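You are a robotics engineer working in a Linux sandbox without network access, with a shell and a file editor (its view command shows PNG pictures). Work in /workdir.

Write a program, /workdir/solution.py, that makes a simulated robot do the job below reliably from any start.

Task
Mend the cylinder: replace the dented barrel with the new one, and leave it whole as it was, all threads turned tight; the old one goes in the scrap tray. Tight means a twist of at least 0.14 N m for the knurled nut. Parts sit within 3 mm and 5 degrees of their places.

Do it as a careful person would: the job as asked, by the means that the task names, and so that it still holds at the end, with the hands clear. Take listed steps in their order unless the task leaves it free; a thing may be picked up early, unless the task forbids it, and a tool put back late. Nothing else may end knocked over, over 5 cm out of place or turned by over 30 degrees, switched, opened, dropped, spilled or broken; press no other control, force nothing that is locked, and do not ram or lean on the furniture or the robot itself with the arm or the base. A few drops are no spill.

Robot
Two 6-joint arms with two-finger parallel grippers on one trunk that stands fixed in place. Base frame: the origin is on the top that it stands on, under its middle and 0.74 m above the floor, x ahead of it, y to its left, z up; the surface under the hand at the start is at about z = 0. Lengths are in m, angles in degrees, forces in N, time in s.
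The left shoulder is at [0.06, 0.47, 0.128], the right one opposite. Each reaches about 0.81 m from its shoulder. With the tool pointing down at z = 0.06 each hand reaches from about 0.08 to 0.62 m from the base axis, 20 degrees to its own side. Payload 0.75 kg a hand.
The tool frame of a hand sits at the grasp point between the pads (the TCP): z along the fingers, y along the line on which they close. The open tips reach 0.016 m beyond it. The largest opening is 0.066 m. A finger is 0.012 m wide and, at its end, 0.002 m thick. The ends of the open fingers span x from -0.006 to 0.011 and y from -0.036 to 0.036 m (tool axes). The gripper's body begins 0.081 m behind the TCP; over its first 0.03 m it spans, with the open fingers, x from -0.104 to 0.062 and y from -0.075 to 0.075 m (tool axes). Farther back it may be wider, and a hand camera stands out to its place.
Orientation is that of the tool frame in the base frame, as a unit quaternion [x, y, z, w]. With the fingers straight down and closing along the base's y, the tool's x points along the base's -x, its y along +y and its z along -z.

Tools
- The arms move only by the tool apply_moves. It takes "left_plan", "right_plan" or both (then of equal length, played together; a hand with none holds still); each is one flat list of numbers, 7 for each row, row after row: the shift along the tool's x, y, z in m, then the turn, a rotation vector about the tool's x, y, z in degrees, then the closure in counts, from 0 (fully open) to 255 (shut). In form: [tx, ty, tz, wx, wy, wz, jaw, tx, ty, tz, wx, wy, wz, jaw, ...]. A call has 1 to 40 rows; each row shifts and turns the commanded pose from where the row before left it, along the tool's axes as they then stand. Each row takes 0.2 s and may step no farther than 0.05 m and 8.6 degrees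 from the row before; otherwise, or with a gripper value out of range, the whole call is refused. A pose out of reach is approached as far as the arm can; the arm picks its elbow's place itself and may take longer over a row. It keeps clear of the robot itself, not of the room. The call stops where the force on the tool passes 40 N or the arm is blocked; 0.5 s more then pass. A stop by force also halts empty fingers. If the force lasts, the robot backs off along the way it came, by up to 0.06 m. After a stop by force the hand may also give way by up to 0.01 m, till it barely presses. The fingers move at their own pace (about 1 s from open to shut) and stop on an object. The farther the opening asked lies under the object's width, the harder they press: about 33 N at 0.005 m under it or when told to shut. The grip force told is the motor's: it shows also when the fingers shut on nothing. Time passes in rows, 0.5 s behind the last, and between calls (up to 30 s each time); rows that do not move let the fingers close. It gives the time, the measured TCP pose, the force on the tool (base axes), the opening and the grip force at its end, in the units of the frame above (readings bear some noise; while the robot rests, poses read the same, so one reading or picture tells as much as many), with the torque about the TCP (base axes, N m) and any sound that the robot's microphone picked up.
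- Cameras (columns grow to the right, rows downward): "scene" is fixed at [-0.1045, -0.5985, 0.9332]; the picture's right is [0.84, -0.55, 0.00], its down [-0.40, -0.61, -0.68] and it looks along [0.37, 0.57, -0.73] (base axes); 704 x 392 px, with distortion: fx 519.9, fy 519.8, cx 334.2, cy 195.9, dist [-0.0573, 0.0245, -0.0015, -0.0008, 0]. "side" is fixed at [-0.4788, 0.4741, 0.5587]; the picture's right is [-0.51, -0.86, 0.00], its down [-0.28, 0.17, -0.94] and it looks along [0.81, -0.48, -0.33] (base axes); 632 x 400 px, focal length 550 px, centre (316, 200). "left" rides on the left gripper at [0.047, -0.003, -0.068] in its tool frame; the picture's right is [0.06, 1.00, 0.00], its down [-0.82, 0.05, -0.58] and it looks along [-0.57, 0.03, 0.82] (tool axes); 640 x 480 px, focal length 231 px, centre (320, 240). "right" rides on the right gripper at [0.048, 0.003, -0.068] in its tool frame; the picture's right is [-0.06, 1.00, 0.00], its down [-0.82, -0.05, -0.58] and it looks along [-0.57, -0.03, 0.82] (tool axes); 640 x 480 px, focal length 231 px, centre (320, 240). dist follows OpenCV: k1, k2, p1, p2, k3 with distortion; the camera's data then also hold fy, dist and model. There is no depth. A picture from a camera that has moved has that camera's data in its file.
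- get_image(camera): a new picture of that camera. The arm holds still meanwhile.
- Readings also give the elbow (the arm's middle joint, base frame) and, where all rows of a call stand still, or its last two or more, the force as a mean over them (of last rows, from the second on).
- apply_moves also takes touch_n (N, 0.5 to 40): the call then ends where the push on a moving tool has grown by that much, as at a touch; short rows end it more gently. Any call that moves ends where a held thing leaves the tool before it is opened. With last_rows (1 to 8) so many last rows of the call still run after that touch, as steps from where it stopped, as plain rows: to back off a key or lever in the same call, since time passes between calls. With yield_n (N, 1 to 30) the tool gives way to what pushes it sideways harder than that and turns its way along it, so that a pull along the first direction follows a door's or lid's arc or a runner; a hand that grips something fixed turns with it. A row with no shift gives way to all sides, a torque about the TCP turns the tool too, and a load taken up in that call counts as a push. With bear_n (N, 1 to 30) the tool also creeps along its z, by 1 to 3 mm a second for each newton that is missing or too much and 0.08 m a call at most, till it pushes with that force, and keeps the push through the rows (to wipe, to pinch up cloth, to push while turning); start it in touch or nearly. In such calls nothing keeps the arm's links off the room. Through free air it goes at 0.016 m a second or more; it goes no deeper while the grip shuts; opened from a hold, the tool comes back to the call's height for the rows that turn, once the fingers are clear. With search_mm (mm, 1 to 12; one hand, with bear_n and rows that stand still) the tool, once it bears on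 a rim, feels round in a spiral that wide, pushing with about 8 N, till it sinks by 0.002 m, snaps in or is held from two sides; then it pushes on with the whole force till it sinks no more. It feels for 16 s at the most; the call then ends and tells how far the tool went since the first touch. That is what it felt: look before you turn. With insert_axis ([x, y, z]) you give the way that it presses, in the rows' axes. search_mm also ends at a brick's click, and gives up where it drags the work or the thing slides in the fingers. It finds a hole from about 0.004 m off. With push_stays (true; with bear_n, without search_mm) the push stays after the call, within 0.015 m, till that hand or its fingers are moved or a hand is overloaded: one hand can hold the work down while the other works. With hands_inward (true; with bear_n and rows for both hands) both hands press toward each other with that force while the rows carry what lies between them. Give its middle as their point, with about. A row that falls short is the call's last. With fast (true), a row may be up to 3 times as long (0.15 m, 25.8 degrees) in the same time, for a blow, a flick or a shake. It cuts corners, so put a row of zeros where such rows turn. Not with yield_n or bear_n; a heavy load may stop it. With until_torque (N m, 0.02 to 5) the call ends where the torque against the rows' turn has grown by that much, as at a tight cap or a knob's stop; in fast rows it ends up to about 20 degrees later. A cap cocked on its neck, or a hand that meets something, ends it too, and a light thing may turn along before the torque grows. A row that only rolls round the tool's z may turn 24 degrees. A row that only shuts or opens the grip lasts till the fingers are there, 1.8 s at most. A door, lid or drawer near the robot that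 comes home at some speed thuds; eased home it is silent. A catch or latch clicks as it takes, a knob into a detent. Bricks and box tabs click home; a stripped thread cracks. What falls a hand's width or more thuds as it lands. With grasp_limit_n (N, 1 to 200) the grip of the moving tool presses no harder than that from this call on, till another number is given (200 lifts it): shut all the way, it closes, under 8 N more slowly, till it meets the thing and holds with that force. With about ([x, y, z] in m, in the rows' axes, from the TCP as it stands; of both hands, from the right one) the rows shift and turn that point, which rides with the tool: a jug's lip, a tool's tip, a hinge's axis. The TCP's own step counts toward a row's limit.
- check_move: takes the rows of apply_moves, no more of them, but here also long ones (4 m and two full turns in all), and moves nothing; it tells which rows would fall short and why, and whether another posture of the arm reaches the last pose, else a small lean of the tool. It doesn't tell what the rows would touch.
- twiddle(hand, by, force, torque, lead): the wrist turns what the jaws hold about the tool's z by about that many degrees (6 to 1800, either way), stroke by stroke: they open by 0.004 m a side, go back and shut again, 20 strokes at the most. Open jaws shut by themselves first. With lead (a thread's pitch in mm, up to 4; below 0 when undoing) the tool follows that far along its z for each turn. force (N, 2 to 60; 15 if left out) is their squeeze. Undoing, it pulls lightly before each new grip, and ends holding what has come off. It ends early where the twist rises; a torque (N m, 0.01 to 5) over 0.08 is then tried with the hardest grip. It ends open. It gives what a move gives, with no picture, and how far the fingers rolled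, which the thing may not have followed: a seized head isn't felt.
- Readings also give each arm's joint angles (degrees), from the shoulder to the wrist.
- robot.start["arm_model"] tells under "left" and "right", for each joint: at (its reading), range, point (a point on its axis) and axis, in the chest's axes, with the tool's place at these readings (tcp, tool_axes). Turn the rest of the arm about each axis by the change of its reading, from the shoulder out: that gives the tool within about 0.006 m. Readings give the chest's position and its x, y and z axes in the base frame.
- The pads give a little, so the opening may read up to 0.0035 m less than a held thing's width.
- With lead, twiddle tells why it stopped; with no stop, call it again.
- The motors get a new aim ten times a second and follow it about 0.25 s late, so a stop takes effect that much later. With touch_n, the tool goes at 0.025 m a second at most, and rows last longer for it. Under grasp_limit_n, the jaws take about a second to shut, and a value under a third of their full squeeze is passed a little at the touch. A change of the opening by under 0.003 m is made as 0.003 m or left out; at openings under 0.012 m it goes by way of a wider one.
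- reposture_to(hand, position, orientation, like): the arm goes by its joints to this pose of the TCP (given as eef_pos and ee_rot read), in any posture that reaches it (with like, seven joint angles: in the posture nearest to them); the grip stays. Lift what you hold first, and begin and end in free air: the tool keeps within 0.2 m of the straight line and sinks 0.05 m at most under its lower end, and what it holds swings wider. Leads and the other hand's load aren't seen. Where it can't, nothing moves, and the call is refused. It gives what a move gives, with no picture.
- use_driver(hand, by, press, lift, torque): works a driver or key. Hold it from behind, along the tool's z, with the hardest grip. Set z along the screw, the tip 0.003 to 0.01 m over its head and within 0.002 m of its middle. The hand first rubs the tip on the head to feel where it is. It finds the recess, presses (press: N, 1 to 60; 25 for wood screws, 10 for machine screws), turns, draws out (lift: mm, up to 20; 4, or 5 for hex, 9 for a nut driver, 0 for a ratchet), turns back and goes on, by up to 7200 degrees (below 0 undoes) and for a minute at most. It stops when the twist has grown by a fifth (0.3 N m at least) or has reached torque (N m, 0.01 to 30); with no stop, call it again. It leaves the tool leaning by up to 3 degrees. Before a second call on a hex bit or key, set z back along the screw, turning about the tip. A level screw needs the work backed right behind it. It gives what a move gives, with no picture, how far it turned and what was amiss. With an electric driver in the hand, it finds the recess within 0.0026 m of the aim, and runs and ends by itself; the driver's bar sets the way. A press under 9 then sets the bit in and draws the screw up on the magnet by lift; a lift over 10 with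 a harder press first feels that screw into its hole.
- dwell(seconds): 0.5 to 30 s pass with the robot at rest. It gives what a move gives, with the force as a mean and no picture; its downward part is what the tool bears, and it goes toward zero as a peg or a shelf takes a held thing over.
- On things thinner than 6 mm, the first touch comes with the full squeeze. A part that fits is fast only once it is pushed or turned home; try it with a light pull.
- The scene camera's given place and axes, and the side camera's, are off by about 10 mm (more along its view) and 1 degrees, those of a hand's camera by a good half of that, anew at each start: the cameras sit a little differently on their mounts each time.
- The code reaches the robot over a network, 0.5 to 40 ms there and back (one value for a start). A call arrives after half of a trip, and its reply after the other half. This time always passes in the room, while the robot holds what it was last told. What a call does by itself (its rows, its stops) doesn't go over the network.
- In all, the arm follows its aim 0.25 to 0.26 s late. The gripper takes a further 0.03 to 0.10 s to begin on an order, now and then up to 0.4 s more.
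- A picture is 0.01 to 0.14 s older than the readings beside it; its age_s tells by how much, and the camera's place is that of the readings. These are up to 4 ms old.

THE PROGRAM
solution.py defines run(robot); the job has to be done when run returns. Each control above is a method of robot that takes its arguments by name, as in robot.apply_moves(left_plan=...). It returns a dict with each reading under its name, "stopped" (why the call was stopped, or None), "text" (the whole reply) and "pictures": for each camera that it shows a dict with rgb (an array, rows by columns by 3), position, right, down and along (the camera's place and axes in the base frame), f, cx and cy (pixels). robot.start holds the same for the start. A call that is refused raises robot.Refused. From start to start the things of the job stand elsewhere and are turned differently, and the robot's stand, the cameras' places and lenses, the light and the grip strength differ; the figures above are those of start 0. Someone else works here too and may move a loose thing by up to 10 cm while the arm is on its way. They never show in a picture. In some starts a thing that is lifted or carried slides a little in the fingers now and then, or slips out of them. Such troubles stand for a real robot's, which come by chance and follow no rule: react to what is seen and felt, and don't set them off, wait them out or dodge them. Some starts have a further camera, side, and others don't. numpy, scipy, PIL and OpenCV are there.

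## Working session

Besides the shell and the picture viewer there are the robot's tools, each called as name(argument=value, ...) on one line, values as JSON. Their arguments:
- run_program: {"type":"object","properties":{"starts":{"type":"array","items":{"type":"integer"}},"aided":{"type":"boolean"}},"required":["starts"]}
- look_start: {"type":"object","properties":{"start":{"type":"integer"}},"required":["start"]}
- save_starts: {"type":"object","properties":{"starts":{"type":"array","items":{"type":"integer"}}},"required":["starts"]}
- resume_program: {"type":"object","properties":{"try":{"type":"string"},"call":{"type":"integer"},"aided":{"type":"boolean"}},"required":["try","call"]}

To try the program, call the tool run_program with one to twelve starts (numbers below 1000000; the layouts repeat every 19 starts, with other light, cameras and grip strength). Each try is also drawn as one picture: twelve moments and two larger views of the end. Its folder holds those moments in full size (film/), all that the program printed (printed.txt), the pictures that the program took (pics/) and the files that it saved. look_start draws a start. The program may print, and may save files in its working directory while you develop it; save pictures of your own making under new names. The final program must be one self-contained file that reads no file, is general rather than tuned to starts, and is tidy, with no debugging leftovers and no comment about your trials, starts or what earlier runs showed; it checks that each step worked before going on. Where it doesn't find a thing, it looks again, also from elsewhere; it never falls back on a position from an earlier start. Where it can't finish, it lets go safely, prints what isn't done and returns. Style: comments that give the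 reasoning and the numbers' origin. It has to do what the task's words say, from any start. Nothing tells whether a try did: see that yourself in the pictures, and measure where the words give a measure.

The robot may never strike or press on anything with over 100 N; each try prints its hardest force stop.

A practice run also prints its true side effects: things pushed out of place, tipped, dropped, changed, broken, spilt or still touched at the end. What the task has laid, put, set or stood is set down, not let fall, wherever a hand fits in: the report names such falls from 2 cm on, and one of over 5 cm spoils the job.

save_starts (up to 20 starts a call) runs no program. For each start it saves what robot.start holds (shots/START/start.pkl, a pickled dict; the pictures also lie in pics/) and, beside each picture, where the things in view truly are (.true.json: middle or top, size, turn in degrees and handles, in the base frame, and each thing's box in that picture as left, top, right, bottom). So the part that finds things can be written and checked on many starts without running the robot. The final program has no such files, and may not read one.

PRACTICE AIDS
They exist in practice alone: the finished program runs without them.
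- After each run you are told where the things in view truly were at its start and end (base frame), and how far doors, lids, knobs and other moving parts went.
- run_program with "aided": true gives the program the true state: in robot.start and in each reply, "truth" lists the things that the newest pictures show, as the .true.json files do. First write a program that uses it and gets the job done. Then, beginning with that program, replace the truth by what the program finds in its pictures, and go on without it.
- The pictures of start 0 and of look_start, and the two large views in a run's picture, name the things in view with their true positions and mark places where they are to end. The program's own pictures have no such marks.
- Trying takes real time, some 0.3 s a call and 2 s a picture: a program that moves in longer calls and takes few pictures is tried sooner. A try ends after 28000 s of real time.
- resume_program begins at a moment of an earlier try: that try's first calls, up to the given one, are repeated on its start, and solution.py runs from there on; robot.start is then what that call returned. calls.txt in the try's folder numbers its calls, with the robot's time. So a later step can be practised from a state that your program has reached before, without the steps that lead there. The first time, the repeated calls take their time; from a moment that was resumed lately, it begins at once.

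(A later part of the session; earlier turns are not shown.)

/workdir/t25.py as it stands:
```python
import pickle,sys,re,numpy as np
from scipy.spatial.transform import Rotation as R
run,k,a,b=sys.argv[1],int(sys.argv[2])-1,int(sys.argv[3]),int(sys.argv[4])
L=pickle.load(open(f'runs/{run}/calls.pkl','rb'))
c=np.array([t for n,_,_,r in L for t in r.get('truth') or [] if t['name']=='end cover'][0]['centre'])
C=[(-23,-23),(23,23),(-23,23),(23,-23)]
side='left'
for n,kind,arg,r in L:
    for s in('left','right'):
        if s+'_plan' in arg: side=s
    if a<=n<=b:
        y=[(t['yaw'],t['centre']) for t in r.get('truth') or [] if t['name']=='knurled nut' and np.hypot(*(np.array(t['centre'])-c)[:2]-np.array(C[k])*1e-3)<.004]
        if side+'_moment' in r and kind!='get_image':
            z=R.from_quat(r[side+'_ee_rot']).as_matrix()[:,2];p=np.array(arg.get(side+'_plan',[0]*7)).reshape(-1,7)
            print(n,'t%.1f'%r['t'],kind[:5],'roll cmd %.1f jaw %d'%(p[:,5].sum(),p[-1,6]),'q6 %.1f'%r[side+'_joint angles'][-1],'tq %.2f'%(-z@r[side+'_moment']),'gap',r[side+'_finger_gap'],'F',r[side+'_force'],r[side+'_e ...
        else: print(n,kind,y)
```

```bash
cd /workdir && python3 t25.py 037_start119 1 436 468 | grep -v "^[0-9]* get_image \[\]" | sed 's/F \[[^]]*\]//' | cut -c1-150; echo;  python3 t25.py 037_start119 2 507 536 | sed 's/F \[[^]]*\]//' | cut -c1-150
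```

```text
436 get_image [(98.0, [0.212, 0.102, 0.185])]
437 t758.1 apply roll cmd 0.1 jaw 255 q6 2.4 tq -0.00 gap 0.0205  [0.2138, 0.1005, 0.1861] [(98.0, [0.212, 0.102, 0.176])]
438 t759.3 apply roll cmd 0.0 jaw 128 q6 2.4 tq 0.01 gap 0.0324  [0.2141, 0.1007, 0.1859] [(98.0, [0.212, 0.102, 0.176])]
439 t760.8 apply roll cmd -0.1 jaw 128 q6 2.5 tq 0.05 gap 0.0324  [0.2138, 0.1015, 0.2128] [(98.0, [0.212, 0.102, 0.176])]
440 get_image [(98.0, [0.212, 0.102, 0.176])]
441 t762.2 apply roll cmd 0.1 jaw 128 q6 2.7 tq -0.02 gap 0.0324  [0.2139, 0.1013, 0.2089] [(98.0, [0.212, 0.102, 0.176])]
442 get_image [(98.0, [0.212, 0.102, 0.176])]
443 t763.5 apply roll cmd 0.3 jaw 128 q6 2.4 tq -0.00 gap 0.0324  [0.2137, 0.1009, 0.2031] [(98.0, [0.212, 0.102, 0.176])]
444 t764.6 apply roll cmd -0.3 jaw 128 q6 2.5 tq -0.02 gap 0.0324  [0.2135, 0.1016, 0.1949] [(98.0, [0.212, 0.102, 0.176])]
445 t765.6 apply roll cmd -0.1 jaw 128 q6 2.8 tq -0.00 gap 0.0324  [0.2136, 0.1009, 0.1903] [(98.0, [0.212, 0.102, 0.176])]
446 t766.7 apply roll cmd 0.5 jaw 128 q6 2.5 tq 0.01 gap 0.0324  [0.2136, 0.1008, 0.1849] [(98.0, [0.212, 0.102, 0.176])]
447 t769.1 apply roll cmd -165.7 jaw 128 q6 167.7 tq -0.03 gap 0.0324  [0.2135, 0.101, 0.1817] [(98.0, [0.212, 0.102, 0.176])]
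448 t770.0 apply roll cmd 0.3 jaw 128 q6 167.7 tq 0.00 gap 0.0324  [0.2137, 0.1007, 0.1853] [(98.0, [0.212, 0.102, 0.176])]
449 t774.4 apply roll cmd 335.7 jaw 255 q6 -167.5 tq -0.00 gap 0.0207  [0.2142, 0.1005, 0.1875] [(123.0, [0.212, 0.102, 0.178])]
450 t778.7 apply roll cmd -336.0 jaw 128 q6 167.6 tq -0.01 gap 0.0329  [0.2145, 0.0995, 0.1883] [(123.0, [0.212, 0.102, 0.176])]
451 t779.7 apply roll cmd 0.4 jaw 128 q6 167.7 tq -0.06 gap 0.0329  [0.2137, 0.0999, 0.1834] [(123.0, [0.212, 0.102, 0.176])]
452 t780.6 apply roll cmd -0.2 jaw 128 q6 167.7 tq -0.03 gap 0.0329  [0.2136, 0.1, 0.1833] [(123.0, [0.212, 0.102, 0.176])]
453 t785.0 apply roll cmd 335.7 jaw 255 q6 -167.7 tq 0.04 gap 0.0207  [0.2139, 0.1006, 0.183] [(148.0, [0.212, 0.102, 0.175])]
454 t789.3 apply roll cmd -336.0 jaw 128 q6 167.7 tq 0.01 gap 0.0327  [0.2137, 0.1017, 0.183] [(148.0, [0.212, 0.102, 0.175])]
455 t793.7 apply roll cmd 336.0 jaw 255 q6 -167.6 tq 0.04 gap 0.0205  [0.2132, 0.1015, 0.1826] [(171.0, [0.212, 0.102, 0.174])]
456 t798.0 apply roll cmd -336.0 jaw 128 q6 167.5 tq -0.03 gap 0.0324  [0.2144, 0.1016, 0.1829] [(171.0, [0.212, 0.102, 0.174])]
457 t799.0 apply roll cmd 0.8 jaw 128 q6 167.4 tq 0.05 gap 0.0324  [0.2143, 0.1006, 0.183] [(171.0, [0.212, 0.102, 0.174])]
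458 t803.5 apply roll cmd 335.5 jaw 255 q6 -167.8 tq 0.07 gap 0.0202  [0.2141, 0.1007, 0.1824] [(-164.0, [0.212, 0.102, 0.173])]
459 t807.9 apply roll cmd -336.0 jaw 128 q6 167.5 tq -0.03 gap 0.0322  [0.2135, 0.0998, 0.183] [(-164.0, [0.212, 0.102, 0.173])]
460 t808.9 apply roll cmd 0.6 jaw 128 q6 167.1 tq -0.01 gap 0.0322  [0.2133, 0.1004, 0.1823] [(-164.0, [0.212, 0.102, 0.173])]
461 t813.2 apply roll cmd 335.2 jaw 255 q6 -167.9 tq 0.02 gap 0.0202  [0.2141, 0.1005, 0.1812] [(-136.0, [0.212, 0.102, 0.172])]
462 t817.5 apply roll cmd -336.0 jaw 128 q6 167.5 tq -0.03 gap 0.0322  [0.2133, 0.1012, 0.1797] [(-136.0, [0.212, 0.102, 0.172])]
463 t827.9 apply roll cmd 336.0 jaw 255 q6 -167.9 tq 0.07 gap 0.0205  [0.2133, 0.101, 0.1791] [(-111.0, [0.212, 0.102, 0.171])]
464 t832.2 apply roll cmd -336.0 jaw 128 q6 167.3 tq -0.01 gap 0.0324  [0.2135, 0.1019, 0.1796] [(-111.0, [0.212, 0.102, 0.171])]
465 t843.0 apply roll cmd 336.0 jaw 255 q6 -167.9 tq 0.06 gap 0.0207  [0.2132, 0.1016, 0.1791] [(-85.0, [0.212, 0.102, 0.17])]
466 t847.3 apply roll cmd -336.0 jaw 128 q6 167.5 tq -0.01 gap 0.0327  [0.214, 0.1013, 0.1793] [(-85.0, [0.212, 0.102, 0.17])]
467 t854.5 apply roll cmd 336.0 jaw 255 q6 -23.5 tq -0.06 gap 0.0207  [0.2136, 0.101, 0.1789] [(84.0, [0.212, 0.102, 0.17])]
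468 t855.6 apply roll cmd 0.0 jaw 128 q6 -23.3 tq -0.04 gap 0.0329  [0.2137, 0.101, 0.1789] [(84.0, [0.212, 0.102, 0.17])]

507 t901.6 apply roll cmd -0.0 jaw 255 q6 2.8 tq -0.01 gap 0.0202  [0.2583, 0.1485, 0.1953] [(75.0, [0.258, 0.148, 0.184])]
508 t902.6 apply roll cmd 0.1 jaw 255 q6 2.8 tq 0.02 gap 0.0202  [0.2589, 0.1483, 0.1877] [(75.0, [0.258, 0.148, 0.176])]
509 t903.7 apply roll cmd 0.0 jaw 128 q6 2.8 tq -0.03 gap 0.0322  [0.259, 0.148, 0.1858] [(75.0, [0.258, 0.148, 0.176])]
510 t905.3 apply roll cmd -0.2 jaw 128 q6 2.8 tq -0.00 gap 0.0322  [0.2592, 0.1476, 0.2114] [(75.0, [0.258, 0.148, 0.176])]
511 get_image [(75.0, [0.258, 0.148, 0.176])]
512 t906.7 apply roll cmd 0.2 jaw 128 q6 2.7 tq 0.01 gap 0.0322  [0.2592, 0.1475, 0.2075] [(75.0, [0.258, 0.148, 0.176])]
513 get_image [(75.0, [0.258, 0.148, 0.176])]
514 t908.0 apply roll cmd 0.3 jaw 128 q6 2.4 tq -0.04 gap 0.0322  [0.2598, 0.147, 0.2025] [(75.0, [0.258, 0.148, 0.176])]
515 t909.2 apply roll cmd -0.3 jaw 128 q6 2.4 tq -0.01 gap 0.0322  [0.2599, 0.1468, 0.1951] [(75.0, [0.258, 0.148, 0.176])]
516 t910.3 apply roll cmd -0.1 jaw 128 q6 2.5 tq 0.02 gap 0.0322  [0.26, 0.1465, 0.1909] [(75.0, [0.258, 0.148, 0.176])]
517 t911.5 apply roll cmd -0.1 jaw 128 q6 2.6 tq -0.01 gap 0.0322  [0.2599, 0.1473, 0.1855] [(75.0, [0.258, 0.148, 0.176])]
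518 t913.8 apply roll cmd -165.2 jaw 128 q6 167.3 tq -0.05 gap 0.0322  [0.259, 0.1478, 0.1851] [(75.0, [0.258, 0.148, 0.176])]
519 t918.2 apply roll cmd 336.0 jaw 255 q6 -167.6 tq 0.04 gap 0.0207  [0.2592, 0.148, 0.1846] [(101.0, [0.258, 0.148, 0.175])]
520 t922.5 apply roll cmd -336.0 jaw 128 q6 167.7 tq -0.00 gap 0.0329  [0.2588, 0.148, 0.1853] [(101.0, [0.258, 0.148, 0.175])]
521 t923.5 apply roll cmd 0.3 jaw 128 q6 167.6 tq 0.01 gap 0.0329  [0.259, 0.1471, 0.1836] [(101.0, [0.258, 0.148, 0.175])]
522 t928.0 apply roll cmd 335.5 jaw 255 q6 -167.9 tq 0.03 gap 0.0207  [0.2598, 0.1471, 0.1819] [(125.0, [0.258, 0.148, 0.174])]
523 t932.4 apply roll cmd -336.0 jaw 128 q6 167.3 tq -0.05 gap 0.0327  [0.2592, 0.1479, 0.1822] [(125.0, [0.258, 0.148, 0.174])]
524 t936.9 apply roll cmd 336.0 jaw 255 q6 -167.8 tq 0.00 gap 0.0205  [0.2593, 0.1479, 0.1814] [(148.0, [0.258, 0.148, 0.173])]
525 t941.3 apply roll cmd -336.0 jaw 128 q6 167.5 tq -0.06 gap 0.0324  [0.2594, 0.1484, 0.1818] [(148.0, [0.258, 0.148, 0.173])]
526 t942.2 apply roll cmd 0.4 jaw 128 q6 167.5 tq -0.04 gap 0.0324  [0.26, 0.1474, 0.1818] [(148.0, [0.258, 0.148, 0.173])]
527 t946.6 apply roll cmd 335.9 jaw 255 q6 -167.5 tq 0.07 gap 0.0202  [0.2598, 0.1472, 0.181] [(174.0, [0.258, 0.148, 0.172])]
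528 t950.9 apply roll cmd -336.0 jaw 128 q6 167.6 tq -0.03 gap 0.0322  [0.2596, 0.1463, 0.1817] [(174.0, [0.258, 0.148, 0.172])]
529 t951.9 apply roll cmd -0.0 jaw 128 q6 167.6 tq 0.01 gap 0.0322  [0.2593, 0.1474, 0.1818] [(174.0, [0.258, 0.148, 0.172])]
530 t956.2 apply roll cmd 335.8 jaw 255 q6 -167.7 tq 0.05 gap 0.0202  [0.2598, 0.1471, 0.181] [(-158.0, [0.258, 0.148, 0.172])]
531 t960.6 apply roll cmd -336.0 jaw 128 q6 167.6 tq -0.00 gap 0.0322  [0.2598, 0.1474, 0.181] [(-157.0, [0.258, 0.148, 0.172])]
532 t973.3 apply roll cmd 336.0 jaw 255 q6 -167.8 tq 0.07 gap 0.0205  [0.2598, 0.1472, 0.1803] [(-131.0, [0.258, 0.148, 0.171])]
533 t977.7 apply roll cmd -336.0 jaw 128 q6 167.5 tq -0.02 gap 0.0324  [0.2597, 0.1477, 0.1806] [(-131.0, [0.258, 0.148, 0.171])]
534 t986.2 apply roll cmd 336.0 jaw 255 q6 -26.3 tq -0.09 gap 0.0207  [0.2597, 0.1473, 0.1802] [(36.0, [0.258, 0.148, 0.17])]
535 t987.3 apply roll cmd 0.0 jaw 128 q6 -26.1 tq -0.05 gap 0.0329  [0.2597, 0.1473, 0.1803] [(36.0, [0.258, 0.148, 0.17])]
536 t988.1 repos roll cmd 0.0 jaw 0 q6 -26.1 tq 0.00 gap 0.0329  [0.2598, 0.1472, 0.1799] [(36.0, [0.258, 0.148, 0.17])]
```

```bash
cd /workdir; cp -r src src_040; ls; wc -l src/*; cat src/p5*.py
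```

```text
__pycache__
an1.py
an2.py
an3.py
an4.py
an5.py
an6.py
an7.py
an8.py
ba.pkl
ba.py
boot.py
build.py
cal0.py
cal1.pkl
cal1.py
cal2.pkl
cal2.py
cal3.py
cal4.py
core.py
dev.py
dev0.py
dh.py
dv.py
e1.py
e2.py
e3.py
ed.py
ex1.py
ex2.py
fake.py
fakeall.py
final.py
kin0.py
lay.py
lg.py
lk.py
m1.py
m2.py
mkcp.py
mont.py
ov.py
pics
pics.py
replay.py
runs
sh.sh
shots
slides.py
solution.py
src
src_021
src_025
src_026
src_027
src_031
src_036
src_040
src_old1
src_old2
start0
summ.py
summ2.py
t1.py
t10.py
t11.py
t12.py
t13.py
t14.py
t15.py
t16.py
t17.py
t18.py
t19.py
t2.py
t20.py
t21.py
t22.py
t23.py
t24.py
t25.py
t3.py
t4.py
t5.py
t6.py
t7.py
t8.py
t9.py
v
    84 src/p0_head.py
   271 src/p1_edges.py
    49 src/p2_shapes.py
   407 src/p3_hand.py
   129 src/p4_bench.py
   289 src/p5_things.py
   236 src/p6_plan.py
   502 src/p7_job.py
  1967 total
# ---------------------------------------------------------------- what stands where

TALL = 70 * MM              # the tallest loose thing is a barrel
SURE, LIKELY = 0.72, 0.62   # shares of a part's edges that show: mostly over 0.75 for the part itself, under 0.6 by chance


class Grasp:
    """The tool's pose in a part's frame, the width held, how far the fingers open, and how little the grasp is liked."""

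    def __init__(self, T, width, opening, price=0.0):
        self.pose, self.width, self.opening, self.price = T, width, opening, price
        self.by_wall = width < 10 * MM

    @property
    def tilt(self):
        """Degrees between the fingers and the way down the part's axis."""
        return math.degrees(math.acos(np.clip(-self.pose[2, 2], -1, 1)))


def tipped(degrees):
    """A turn of the hand about the line on which its fingers close."""
    return pose(axes=rot([0, math.radians(degrees), 0]))


class Part:
    """A loose part. Sizes in mm: `rings` are heights and radii that enclose it, `grip` is the TCP's height over its seating face."""

    def __init__(self, name, shape, seat, rings, width, grip, opening, square=False, tube=False, play=0):
        self.name, self.shape, self.seat, self.square, self.tube = name, shape, seat, square, tube
        self.width, self.radius, self.grip, self.opening, self.play = np.array([width, rings[-1][1], grip, opening, play]) * MM
        self.hull = np.concatenate([Shape().circle(0, 0, z, radius, 4 if square else 32).points for z, radius in rings])
        self.centre = (rings[0][0] + rings[-1][0]) / 2 * MM * UP
        # How it may come to rest: a tube is the same either way up, and a nut can also lean on its shank.
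        self.tips = (0, 90) if self.tube else (0, 180, 90) if square else (0, 180, 90, 62)
        self.pose, self.mounted = seat, True
        self.turn = 0.0                    # how the hand is turned on it
        self.laid = 0                      # the tip at which it was last put down; None after a fall
        self.tried, self.sought = [], []   # since it was last held: the ways it was reached for, and the places it was thought to be

    def grasps(self, T, mounted):
        """From above, or tilted to reach farther or past the cylinder; a nut is turned with as little tilt as can be.

        A barrel that stands in a tight corner can be taken by its wall, which gives the hand 25 mm more room.
        A fallen part is taken by its middle, and so near the fingertips that these stay clear of the bench.
        """
        on_thread, tip = mounted and self.play, tip_of(T)
        if tip:
            for tilt in [sign * tilt for tilt in range(tip - 45, min(tip + 46, 181), 15) for sign in (1, -1)]:
                for back in (3, 10.5):
                    T = pose(self.centre) @ FLIP @ tipped(tilt) @ shift(-2.5 * MM, 0, -back * MM)
                    yield Grasp(T, self.width, self.opening, back / 10 + abs(abs(tilt) - tip) / 45)
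            return
        for tilt in range(-12, 13) if on_thread else (0, 6, -6, 10, -10, 15, -15, 25, -25, 35, -35, 45, -45):
            yield Grasp(shift(z=self.grip) @ FLIP @ tipped(tilt), self.width, self.opening, abs(tilt) / (3 if on_thread else 12))
            for side in (-25, 25) if self.tube and abs(tilt) <= 15 else ():
                yield Grasp(shift(y=side * MM, z=71 * MM) @ FLIP @ tipped(tilt), 3.5 * MM, 16 * MM, 2 + abs(tilt) / 12)

    @property
    def rise(self):
        return self.pose[2, 3] - self.seat[2, 3]

    @property
    def seated(self):
        return self.mounted and self.rise < 2 * MM

    @property
    def middle(self):
        return move(self.pose, self.centre)

    def span(self, T):
        """The heights of its lowest and highest points at T."""
        heights = move(T, self.hull)[:, 2]
        return heights.min(), heights.max()

    def way_out(self, T, mounted):
        """How far the part has to rise from T to be over the rods, or over any loose thing."""
        return max((ROD_TOP * MM if mounted else TALL) - self.span(T)[0], 0) + 15 * MM

    def seen_at(self, T):
        """Take a pose from a picture. On its seat only the height is in doubt, as the rods guide every part."""
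        off = (inv(self.seat) @ T)[:3, 3]
        self.mounted = norm(off[:2]) < 4 * MM and off[2] > -3 * MM and T[2, 3] < (ROD_TOP - 1) * MM and T[2, 2] > 0.99
        if self.mounted and off[2] < self.play + 3 * MM:
            T = self.seat @ shift(z=max(off[2], 0))
        elif not 3 < lean(T) < 82:
            # Nearly upright or nearly level, it is rather the fit that leans than the part.
            rest = T[:3, 2] * (UP if lean(T) < 45 else 1 - UP)
            T = about(move(T, self.centre), pose(axes=rot(np.cross(T[:3, 2], rest)))) @ T
        self.pose = T


class Tray:
    def __init__(self, colour, rim):
        self.colour, self.rim, self.floor, self.pose = colour, rim * MM, 4 * MM, None
        self.shape = Shape().outline(*(TRAY_HALF / MM - 1.5), rim, 24)

    def find(self, views):
        """Look for the tray by its colour, then lay its rim onto the picture that shows it best."""
        share, T = find_patch(views, self.colour, self.rim / 2, outside_tray)
        if share > 0.5:
            score, fitted = max((self.fit(view, T) for view in views), key=first)
            self.pose = fitted if score > 0.6 else T

    def fit(self, view, T):
        score, T = fit_thing(view.pic, view.camera, self.shape, T, spread_of([6, 6, 0.5], [0.1, 0.1, 4]), view.hiding)
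        return score, shift(*T[:2, 3]) @ spin(heading(T))

    def confirm(self, view):
        """Whether the tray is still in its place: none of what shows of its floor may be wood."""
        level, inside = view.level(self.floor), footprint(self.pose, *TRAY_HALF) < -0.01
        paint, wood = level[self.colour][inside].sum(), level["wood"][inside].sum()
        score, T = self.fit(view, self.pose)
        if wood > 0.1 * paint:
            return False
        if score > 0.6:
            self.pose = T
        return True

    def covers(self, T, margin=0.0):
        return outside_tray(move(inv(self.pose), T[:3, 3])[:2]) < -margin


class Bench:
    """The cylinder with its parts, the trays, and a map of what the hands must keep clear of."""

    def __init__(self, stand):
        self.stand, self.origin = stand, np.eye(4)
        self.old, self.new = [Part(name, shape, stand @ shift(z=BARREL_SEAT * MM), [(0, 26.1), (70, 26.1)], 52.2, 60, 63, tube=True)
                              for name, shape in (("dented barrel", OLD_BARREL), ("new barrel", NEW_BARREL))]
        self.new.pose, self.new.mounted = None, False
        self.cover = Part("end cover", COVER, stand @ shift(z=COVER_SEAT * MM), [(-5, 42.4), (22, 42.4)], 60, 15, 66, square=True)
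        self.nuts = [Part(f"nut {k + 1}", NUT, stand @ shift(x * MM, y * MM, NUT_SEAT * MM), [(0, 6.5), (8, 10.85), (20, 10.85)],
                          21.7, 19, 31, play=THREAD) for k, (x, y) in enumerate(CORNERS)]
        self.parts = [self.old, self.new, self.cover] + self.nuts
        self.scrap_tray, self.parts_tray = Tray("red", 35), Tray("blue", 16)
        self.bare = np.zeros(CELLS.shape[:2], bool)
        self.lifted = None

    def standing(self):
        return [part for part in self.parts if part.pose is not None and part is not self.lifted]

    def trays(self):
        return [tray for tray in (self.scrap_tray, self.parts_tray) if tray.pose is not None]

    def landmarks(self):
        return [(STAND, self.stand)] + [(part.shape, part.seat) for part in self.standing() if part.seated]

    def can_take(self, part):
        """Whether the part's seat is there and not taken by another part."""
        barrels = [barrel for barrel in (self.old, self.new) if barrel.mounted and barrel is not part]
        return self.cover.mounted if part.play else bool(barrels) == (part is self.cover)

    def note(self, views):
        """Mark as bare the one big patch of wood; knots and specks of paint in it don't count, nor brown print beside it."""
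        levels = [view.level(0) for view in views]
        votes = sum(ndimage.binary_opening(ndimage.binary_closing(level["wood"]), np.ones((5, 5))).astype(int) for level in levels)
        # Near the cylinder one view is enough, as most are blocked by it. Elsewhere white card can pass for wood in one.
        needed = np.where(footprint(self.stand, 0, 0) < 0.13, 0, 0.4 * sum(level["seen"].astype(int) for level in levels))
        wood = self.bare | (votes > needed) | (footprint(self.stand, 0.05, 0.075) < 0.02)
        for tray in self.trays():
            wood |= footprint(tray.pose, *TRAY_HALF) < 0.02
        patches = ndimage.label(wood)[0]
        self.bare = ~ndimage.binary_opening(patches != patches[cell_of(self.stand[:3, 3])], np.ones((7, 7)), border_value=1)

    def skyline(self, without=None):
        """The height of what stands on each cell.

        What was never seen bare is taken to rise as steeply and as high as the leaflet, the tallest thing about.
        """
        heights = np.minimum(1.8 * CELL * ndimage.distance_transform_edt(~self.bare), 0.275)
        mast = self.origin @ shift(x=-0.14)   # the mast leans back from the robot's middle
        blocks = [(footprint(self.stand, 0.05, 0.075) < 0, 0.013), (footprint(self.stand, 0.04, 0.043) < 0, 0.046),
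                  (footprint(self.stand, 0.03, 0.03) < 0, BARREL_SEAT * MM), (footprint(self.stand, 0.026, 0.026) < 0, ROD_TOP * MM),
                  (footprint(self.stand, 0.046, 0.006) < 0, 0.064),   # the port, on one side or the other
                  (footprint(self.origin, 0, 0) < 0.05, 0.08), (footprint(mast, 0.12, 0) < 0.03, 0.6)]
        blocks += [(abs(footprint(tray.pose, *TRAY_HALF) + 0.002) < 0.004, tray.rim) for tray in self.trays()]
        for part in [part for part in self.standing() if part is not without]:
            radius = np.linalg.norm((move(part.pose, part.hull) - part.middle)[:, :2], axis=1).max()
            blocks.append((footprint(pose(part.middle), 0, 0) < radius, part.span(part.pose)[1]))
        for cells, top in blocks:
            heights = np.maximum(heights, cells * top)
        return heights

    def floors(self):
        """The height at which a thing comes to rest on each cell: the bench, a tray, the base plate, or on top of the cylinder."""
        heights = 7.5 * MM * (footprint(self.stand, 0.05, 0.075) < 0)
        heights[footprint(self.stand, 0.03, 0.03) < 0] = (NUT_SEAT if self.cover.seated else ROD_TOP) * MM
        for tray in self.trays():
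            heights[footprint(tray.pose, *TRAY_HALF) < 0] = tray.floor
        return heights

    def on_floor(self, part, T):
        """The part's pose when it has sunk from T onto whatever is under it."""
        return shift(z=self.floors()[cell_of(move(T, part.centre))] - part.span(T)[0]) @ T

    def sight(self, view, part, T, around=0):
        """How well a view shows the part near T, and its pose there; None if it is hidden. It may be so many mm farther off."""
        others = [(STAND, self.stand)] + [(other.shape, other.pose) for other in self.standing() if other is not part] + view.hiding
        turns = part.square or tip_of(T) == 90

        def fitted(T, leaning=0.5):
            spread = spread_of([4, 4, 1.5 + leaning / 3], [leaning, leaning, 5 if turns else 0.01])
            score, T = fit_thing(view.pic, view.camera, part.shape, T, spread, others, pose(move(T, part.centre)))
            # From afar a nut has few edges, which print or a knot in the wood can mimic; its brass they cannot.
            if part.play:
                head = view.hues_at(move(T, NUT_HEAD), others)
                score *= min(1.0, 1.5 - np.mean(head["seen"] & ~head["brass"]))
            # On its side the polished barrel mirrors the wood along its outline, which then hardly shows, but never along its crest.
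            if part.tube and turns:
                score += 0.12 - 0.2 * np.mean(view.hues_at(move(T, BARREL_AXIS) + part.radius * UP, others)["wood"])
            # The fit may have slid onto another part of the same kind.
            if any(norm(other.middle - move(T, part.centre)) < 15 * MM for other in self.standing() if other is not part):
                score = 0.0
            return score - leaning / 100, T

        points, ways = visible_edges(view.pic, inv(T) @ view.camera, [(part.shape, np.eye(4))], moved(inv(T), others))
        if len(points) < 20:
            return 0.0, None
        best = fitted(T)
        if around and best[0] < 0.8:
            shifts = np.arange(-around, around + 0.1, 1.0) * MM
            poses = about(move(T, part.centre), grid_of(shifts, shifts, [0], [0], [0], range(-12, 13, 3) if turns else [0])) @ T
            best = max([best] + [fitted(T) for T in poses[np.argsort(-scan(view.pic, view.camera, points, ways, poses, 2))[:3]]], key=first)
            best = max(best, fitted(best[1], 8), key=first)
        return best

    def seats(self, part, rise):
        """The part's poses from its seat up the rods."""
        return [part.seat @ shift(z=z) for z in np.arange(0, rise + 1e-6, 3 * MM) if self.can_take(part)]

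    def leads(self, view, part, tip, near):
        """The places where a view most looks like the part's upper half when it rests tipped like this: anywhere, or near its last place."""
        pic, eye, floors = view.pic, view.camera[:3, 3], self.floors()
        free = footprint(pose(part.middle), 0, 0) < 0.025 if near else grow(self.bare, 0.03) > 0
        free &= (footprint(self.stand, 0.04, 0.043) > part.width / 2 - 5 * MM) | (floors > TALL)
        for other in self.standing():
            if other is not part and (other.play or not other.mounted):
                free &= footprint(pose(other.middle), 0, 0) > other.width / 2
        rest = spin(heading(part.seat)) @ tipped(tip) @ pose(-part.centre)
        points, ways = part.shape.edges(move(inv(rest), 0.3 * UP))
        upper = np.flatnonzero(move(rest, points)[:, 2] > 0)[::2]
        step = (5 if near else 10) * (2 if part.play else 1)
        yaws = range(0, 180 if part.tube else 360, step) if tip % 180 else range(-45, 45, step) if part.square else [0]
        pixels = np.stack(np.meshgrid(np.arange(0, pic.width, 3), np.arange(0, pic.height, 3)), -1).reshape(-1, 2)
        pixels = pixels[pic.shows(pixels)]
        if part.play:
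            pixels = pixels[ndimage.maximum_filter(hues(pic.image, view.wood)["brass"], 11)[pixels[:, 1], pixels[:, 0]]]
        places = []
        for floor in np.unique(floors):
            middles = pic.on_level(view.camera, pixels, floor - part.span(rest)[0])
            cells = cell_of(middles)
            places += list(middles[free[cells] & (floors[cells] == floor) & (np.linalg.norm(middles - eye, axis=1) < 1.7 * eye[2])])
        if not places:
            return
        poses = np.tile(np.array([spin(yaw) @ rest for yaw in yaws]), (len(places), 1, 1))
        places = np.repeat(places, len(yaws), 0)
        poses[:, :3, 3] += places
        scores = scan(pic, view.camera, points[upper], ways[upper], poses, 2)
        for _ in range(4):
            best = scores.argmax()
            scores[np.linalg.norm(places - places[best], axis=1) < (3 * MM if near else part.radius)] = 0
            yield self.sight(view, part, poses[best], 3 if near else 0)[1]

    def search(self, views, part, least, tips=None, near=False):
        """Look for a part on the rods and all over the bench, or only near its last place.

        Returns its likeliest pose among those on which the views agree at least this well.
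        """
        best = (0.0, None)
        self.cands = []  #dev
        for tip in tips or part.tips:
            leads = [T for view in views for T in self.leads(view, part, tip, near)]
            leads += (self.seats(part, ROD_TOP * MM - part.seat[2, 3]) + [part.pose] * near) * (tip == 0)
            for T in [T for T in leads if T is not None]:
                fits = [(*self.sight(view, part, T), (0.35 / norm(T[:3, 3] - view.camera[:3, 3])) ** 2) for view in views]
                fits = [fit for fit in fits if fit[1] is not None]
                # Near views count for more, and half a far view's vote for chance keeps a single likeness from winning.
                score = np.average([fit[0] for fit in fits] + [0.5], weights=[fit[2] for fit in fits] + [0.5])
                if fits: self.cands.append((score, max(fits, key=first)[1], [f[0] for f in fits]))  #dev
                # Whoever moves a part leaves it the same way up.
                score -= 0.1 * (part.laid not in (None, tip_of(T)))
                if score > least:
                    T = max(fits, key=first)[1]
                    misled = 0 if near else sum(norm(move(T, part.centre) - place) < 20 * MM for place in part.sought)
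                    best = max(best, (score - 0.08 * min(misled, 3), T), key=first)
            if best[0] > SURE and not near:
                break
        self.score = best[0]  #dev
        return best[1]
```

```bash
cd /workdir; cat src/p6*.py
```

```text
# ---------------------------------------------------------------- choosing grasps, spots and routes

TURNS = np.arange(0, 360, 3)
SPINS = np.array([spin(turn) for turn in TURNS])
MARGINS = {0: math.inf, 5: 4.0, 10: 3.0, 20: 1.0, 30: 0.3}   # what it costs to come nearer than so many mm to anything

# The gripper from the front is a cross (data sheet and pictures of it), here as boxes between two corners: the rail,
# the bar and wrist behind it, the camera on one side and a spare housing on the other.
BOXES = np.array([[(-22, -75, -110), (22, 75, -72)], [(-35, -39, -230), (35, 39, -85)],
                  [(35, -15, -125), (66, 15, -54)], [(-104, -22, -125), (-35, 22, -96)]]) * MM


def lattice(xs, ys, zs):
    return np.array([(x, y, z) for x in xs for y in ys for z in zs])


def box_points(low, high):
    """Points over a box's front, and down its four long edges."""
    xs, ys, zs = [np.linspace(a, b, 1 + math.ceil((b - a) / 0.016)) for a, b in zip(low, high)]
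    return np.r_[lattice(xs, ys, zs[-1:]), lattice(xs[[0, -1]], ys[[0, -1]], zs[:-1:2])]


BODY = np.concatenate([box_points(*box) for box in BOXES])
FINGER = np.r_[lattice((-2, 8), (0, 2), [16]), lattice((-8, 12), (0, 9), [0]), lattice((-14, 15), (2, 16), [-17]),
               lattice((-21, 0, 22), (4, 19), [-30]), lattice((-27, -9, 9, 27), (6, 21), [-43])] * MM
ROD_POINTS = lattice((-23, 23), (-23, 23), range(BARREL_SEAT, ROD_TOP + 1, 20)) * MM


def hand_points(gap):
    finger = FINGER + [0, gap / 2, 0]
    return np.r_[finger, finger * [1, -1, 1], BODY]


def carried(tools, points):
    return points @ tools[:, :3, :3].transpose(0, 2, 1) + tools[:, None, :3, 3]


def padded(skyline, mm):
    heights = grow(skyline, mm * MM)
    return heights + (heights > 0.005) * min(mm, 15) * MM


def headroom(skyline, points):
    """How far each set of points could sink before one of them meets the skyline."""
    return (points[..., 2] - skyline[cell_of(points)]).min(1)


def wrist_from_shoulder(hand, tools):
    return tools[:, :3, 3] - hand.hand_length * tools[:, :3, 2] - hand.shoulder


def wrist_angles(hand, tools, wrist):
    """The sine of the angle by which the fingers point below the forearm, and about what the last two joints read, in degrees.

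    Upper arm and forearm are about equally long.
    """
    out = np.linalg.norm(wrist[:, :2], axis=1)
    slant = np.arctan2(wrist[:, 2], out) - np.arccos(np.minimum(np.linalg.norm(wrist, axis=1) / hand.arm_length, 1))
    forearm = np.c_[wrist[:, :2] * (np.cos(slant) / out)[:, None], np.sin(slant)]
    hinge = np.cross(forearm, tools[:, :3, 2])
    bend = (hinge * np.cross(UP, wrist)).sum(1) / out
    pitch = np.arctan2(np.linalg.norm(hinge, axis=1), (forearm * tools[:, :3, 2]).sum(1))
    roll = np.arctan2((hinge * tools[:, :3, 0]).sum(1), (hinge * tools[:, :3, 1]).sum(1))
    return bend, np.degrees(pitch), abs(np.degrees(roll))


class Planner:
    """Plans for one part on the bench as it now stands. A grasp is the tool's pose in the part's frame."""

    def __init__(self, bench, part=None):
        self.bench, self.part = bench, part
        self.skyline = bench.skyline(without=part)
        # The map is too coarse for grasps close beside the rods, so their distance is reckoned apart.
        no_rods = np.where(self.skyline == ROD_TOP * MM, BARREL_SEAT * MM, self.skyline)
        self.padded = {mm: padded(no_rods, mm) for mm in MARGINS}

    def costs(self, hand, T, mounted, grasp):
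        """How awkward each of TURNS is for holding the part at T and lifting it clear."""
        part = self.part
        tools = T @ SPINS @ grasp.pose
        wrist = wrist_from_shoulder(hand, tools)
        lifted = wrist + part.way_out(T, mounted) * UP
        slack = hand.arm_length - np.linalg.norm(lifted, axis=1)
        (bend, _, roll), pitch = wrist_angles(hand, tools, wrist), wrist_angles(hand, tools, lifted)[1]
        # Where the hand comes into line with the forearm, the wrist's joints have to whirl round.
        cost = np.maximum(0.05 - slack, 0) / 0.015 + roll / 150 + 6 * np.maximum(0.45 - bend, 0)
        fit = (slack > 0.012) & (roll < 158) & (pitch < 120) & (bend > 0.2) & (np.linalg.norm(wrist[:, :2], axis=1) > 0.16)
        fit &= hand.waist_for(wrist) < WAIST - math.radians(0.3 if mounted and part.play else 0.8)
        if part.square or mounted and not part.play:
            fit &= (TURNS % 90 == 0) & (not grasp.by_wall)
        if tip_of(T) == 90:
            # The fingers close on the level; round a barrel they may slant by 30 degrees and still pass it on their way down.
            slant = abs(tools[:, 2, 1])
            fit &= (slant < (0.51 if part.tube else 0.07 if part.square else 0.03)) & (tools[:, 2, 2] < -0.6)
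            cost += 8 * slant
        # What has failed from one side is rather tried from another.
        cost += 1.5 * sum(tools[:, :3, 0] @ tried > 0.94 for tried in part.tried)
        cost[~fit], tools = math.inf, tools[fit]
        if not fit.any():
            return cost
        # Squared up to the cylinder, the fingers pass between the rods more closely than the map can tell.
        points = carried(tools, BODY if mounted else hand_points(grasp.opening))
        body, tips = points[:, -len(BODY):, 2].min(1), points[..., 2].min(1) - part.span(T)[0]
        own_base = np.linalg.norm(points[..., :2] - hand.shoulder[:2], axis=2).min(1) < 0.085
        cost[fit] += np.select([own_base | (body < 5 * MM) | (tips < 1 * MM) & (not mounted), body < 15 * MM], [math.inf, 1.5])
        for mm, price in MARGINS.items():
            cost[fit] += np.where(headroom(self.padded[mm], points) < 0, price, 0)
        rods = ((move(self.bench.stand, ROD_POINTS) - tools[:, None, :3, 3]) @ tools[:, :3, :3])[:, :, None]
        gap = np.linalg.norm(np.maximum(np.maximum(BOXES[:, 0] - rods, rods - BOXES[:, 1]), 0), axis=3).min((1, 2)) - 3 * MM
        cost[fit] += np.where(gap < 2.5 * MM, math.inf, np.maximum(0.04 / np.maximum(gap, MM) - 1.3, 0))
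        return cost

    def placing(self, hand, grasp, turn, goals):
        """The cost and the pose of the best way to put the part at one of the goals; the cover keeps its turn."""
        best = (math.inf, None)
        for rank, goal in enumerate(goals):
            if 0.04 * rank < best[0]:
                cost = self.costs(hand, goal, goal is self.part.seat, grasp) + 0.04 * rank
                k = turn // 3 if self.part.square and not tip_of(self.part.pose) else cost.argmin()
                best = min(best, (cost[k], goal @ SPINS[k]), key=first)
        return best

    def takings(self, hands, T, mounted):
        """The ways to take the part from T as (cost, hand, turn, grasp), the best first."""
        ways = []
        for rank, hand in enumerate(hands):
            for grasp in self.part.grasps(T, mounted):
                cost = self.costs(hand, T, mounted, grasp) + grasp.price + rank
                ways += [(cost[k], hand, TURNS[k], grasp) for k in np.argsort(cost)[:4 if self.part.square else 1] if cost[k] < math.inf]
        return sorted(ways, key=first)

    def best_of(self, ways, goals):
        """The way of taking that is cheapest together with putting the part at one of the goals."""
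        best = (math.inf, None, None, None)
        for cost, hand, turn, grasp in ways:
            if cost < best[0]:
                best = min(best, (cost + self.placing(hand, grasp, turn, goals)[0], hand, turn, grasp), key=first)
        return best

    def spots(self, hands, near, count, spacing, in_tray=False):
        """Places where the part can stand with room for the fingers: in the parts tray, or else those nearest to a point."""
        bench, part = self.bench, self.part
        free = CELL * ndimage.distance_transform_edt(self.skyline < 0.005) > part.radius + 0.026
        free &= CELL * ndimage.distance_transform_edt(self.skyline < 0.1) > 0.085
        free &= np.any([(abs(footprint(pose(hand.shoulder), 0, 0) - 0.36) < 0.17)
                        & (hand.waist_for(CELLS - hand.shoulder[:2]) < WAIST - math.radians(2)) for hand in hands], axis=0)
        spots, distance = [], footprint(pose(near), 0, 0)
        if in_tray and bench.parts_tray.pose is not None:
            slots = [bench.parts_tray.pose @ shift(1.35 * x * MM, 1.2 * y * MM) for x, y in CORNERS]
            spots = [T for T in slots if free[cell_of(T[:3, 3])]]
        free &= (bench.floors() == 0) & (not spots)
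        while free.any() and len(spots) < count:
            spots.append(shift(*CELLS.reshape(-1, 2)[np.where(free, distance, math.inf).argmin()]) @ spin(heading(part.seat)))
            free &= footprint(spots[-1], 0, 0) > spacing
        return [bench.on_floor(part, T) for T in spots]

    def transfer(self, hands, ways, goals):
        """The hand, turn and grasp for the next leg, and that leg's goals: a stop on the way, if no one grasp serves both ends."""
        part = self.part
        best = self.righting(hands, ways) if tip_of(part.pose) else (*self.best_of(ways, goals), goals)
        for rank, stop in enumerate(self.spots(hands, part.middle, 80, 0.03) if best[0] > 6 and not tip_of(part.pose) else []):
            cost, *leg = self.best_of(ways, [stop])
            cost += 1 + 0.03 * rank
            if cost + 0.5 < best[0]:
                best = min(best, (cost + self.best_of(self.takings(hands, stop, False), goals[:3])[0], *leg, [stop]), key=first)
        if best[1] is None:
            raise Trouble(f"no hand can move the {part.name} from where it is")
        return best[1:]

    def righting(self, hands, ways):
        """A fallen part gets a quarter turn: taken with the hand 45 degrees to one side, put down with it 45 to the other.

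        Where there is no room for that, it is first laid somewhere else.
        """
        part, best = self.part, (math.inf, None)
        spots = self.spots(hands, part.middle, 24, 0.04)
        for tip, price in ((tip_of(part.pose) - 90, 0), (tip_of(part.pose), 4)):
            # A grasp that serves for a quarter turn leans 45 degrees from the part's axis at one end of it and 135 at the other.
            suited = [way for way in ways if way[3].tilt < tip + 46]
            for rank, spot in enumerate(spots):
                for yaw in range(0, 360, 30) if tip == 90 else [0]:
                    stop = about(move(spot, part.centre), spin(yaw) @ tipped(tip)) @ spot
                    stop = shift(z=-part.span(stop)[0]) @ stop
                    cost, *leg = self.best_of(suited, [stop])
                    cost += price + 0.05 * rank
                    if cost + 1 < best[0]:
                        onward = [way[0] for way in self.takings(hands, stop, False) if tip == 0 or way[3].tilt < tip - 44]
                        best = min(best, (cost + min(onward, default=math.inf), *leg, [stop]), key=first)
        return best

    def rolling(self, hands):
        """A fallen part that no hand can get round is rolled into the open under the shut fingertips, as one rolls a pencil.

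        Returns the hand, its grasp and its poses, which carry the tips from 35 degrees behind the crest to as far before it.
        """
        part, best = self.part, (math.inf, None)
        radius, angles = part.width / 2, np.radians(np.linspace(-35, 35, 12))
        for side in (1, -1) if lean(part.pose) > 82 and not part.square else ():
            way = side * radius * np.cross(part.pose[:3, 2], UP)
            tips = part.middle + np.outer(angles - angles[0] + np.sin(angles), way) + np.outer(np.cos(angles), radius * UP)
            onward = math.inf
            for rolls in (1, 2, 3):
                there = pose(rolls * np.ptp(angles) * way) @ part.pose
                if headroom(self.skyline, carried(there[None], part.hull))[0] < -5 * MM:
                    break
                onward = min([onward] + [taking[0] + 10 * rolls for taking in self.takings(hands, there, False)])
            for hand in hands if onward < math.inf else ():
                for tilt in range(-45, 46, 15):
                    grasp = Grasp(shift(z=tips[0, 2]) @ FLIP @ tipped(tilt) @ shift(-3 * MM, 0, -TIP), 0.0, 0.0)
                    cost = onward + abs(tilt) / 15 + sum(self.costs(hand, shift(*tip[:2]), False, grasp) for tip in tips[[0, -1]])
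                    tool = shift(z=-tips[0, 2]) @ SPINS[cost.argmin()] @ grasp.pose
                    best = min(best, (cost.min(), hand, grasp, np.array([pose(tip) @ tool for tip in tips])), key=first)
        if best[1] is None:
            raise Trouble(f"no hand reaches the {part.name}")
        return best[1:]

    def route(self, hand, T):
        """Tool poses from over the hand's place to over T, high enough to clear everything yet within reach."""
        points = hand_points(hand.gap if hand.part else WIDEST)
        if hand.part:
            points = np.r_[points, move(hand.hold, hand.part.hull)]
        # Any loose thing may have been moved into the way.
        skyline = np.maximum(padded(self.skyline, 20), TALL + 10 * MM)
        straight = hand.line_to(T, 0.02)
        share = np.linspace(0, 1, len(straight))
        inward = hand.shoulder[:2] - straight[:, :2, 3].mean(0)
        for bow in (0, 0.04, 0.08, 0.12, 0.16):
            tools = straight.copy()
            tools[:, :2, 3] += np.outer(4 * bow * share * (1 - share), inward / norm(inward))
            z, wrist = tools[:, 2, 3], wrist_from_shoulder(hand, tools)
            lowest = ndimage.maximum_filter1d(z - headroom(skyline, carried(tools, points)), 3)
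            highest = z - wrist[:, 2] + np.sqrt(np.maximum((hand.arm_length - 0.004) ** 2 - (wrist[:, :2] ** 2).sum(1), 0))
            if (lowest < np.minimum(highest, 0.36)).all():
                tools[:, 2, 3] = np.maximum(np.minimum(np.maximum(z, lowest.max()), highest - 0.03), lowest)
                return tools
        raise Trouble(f"the {hand.name} hand has no clear way to {np.round(T[:3, 3], 3)}")
```

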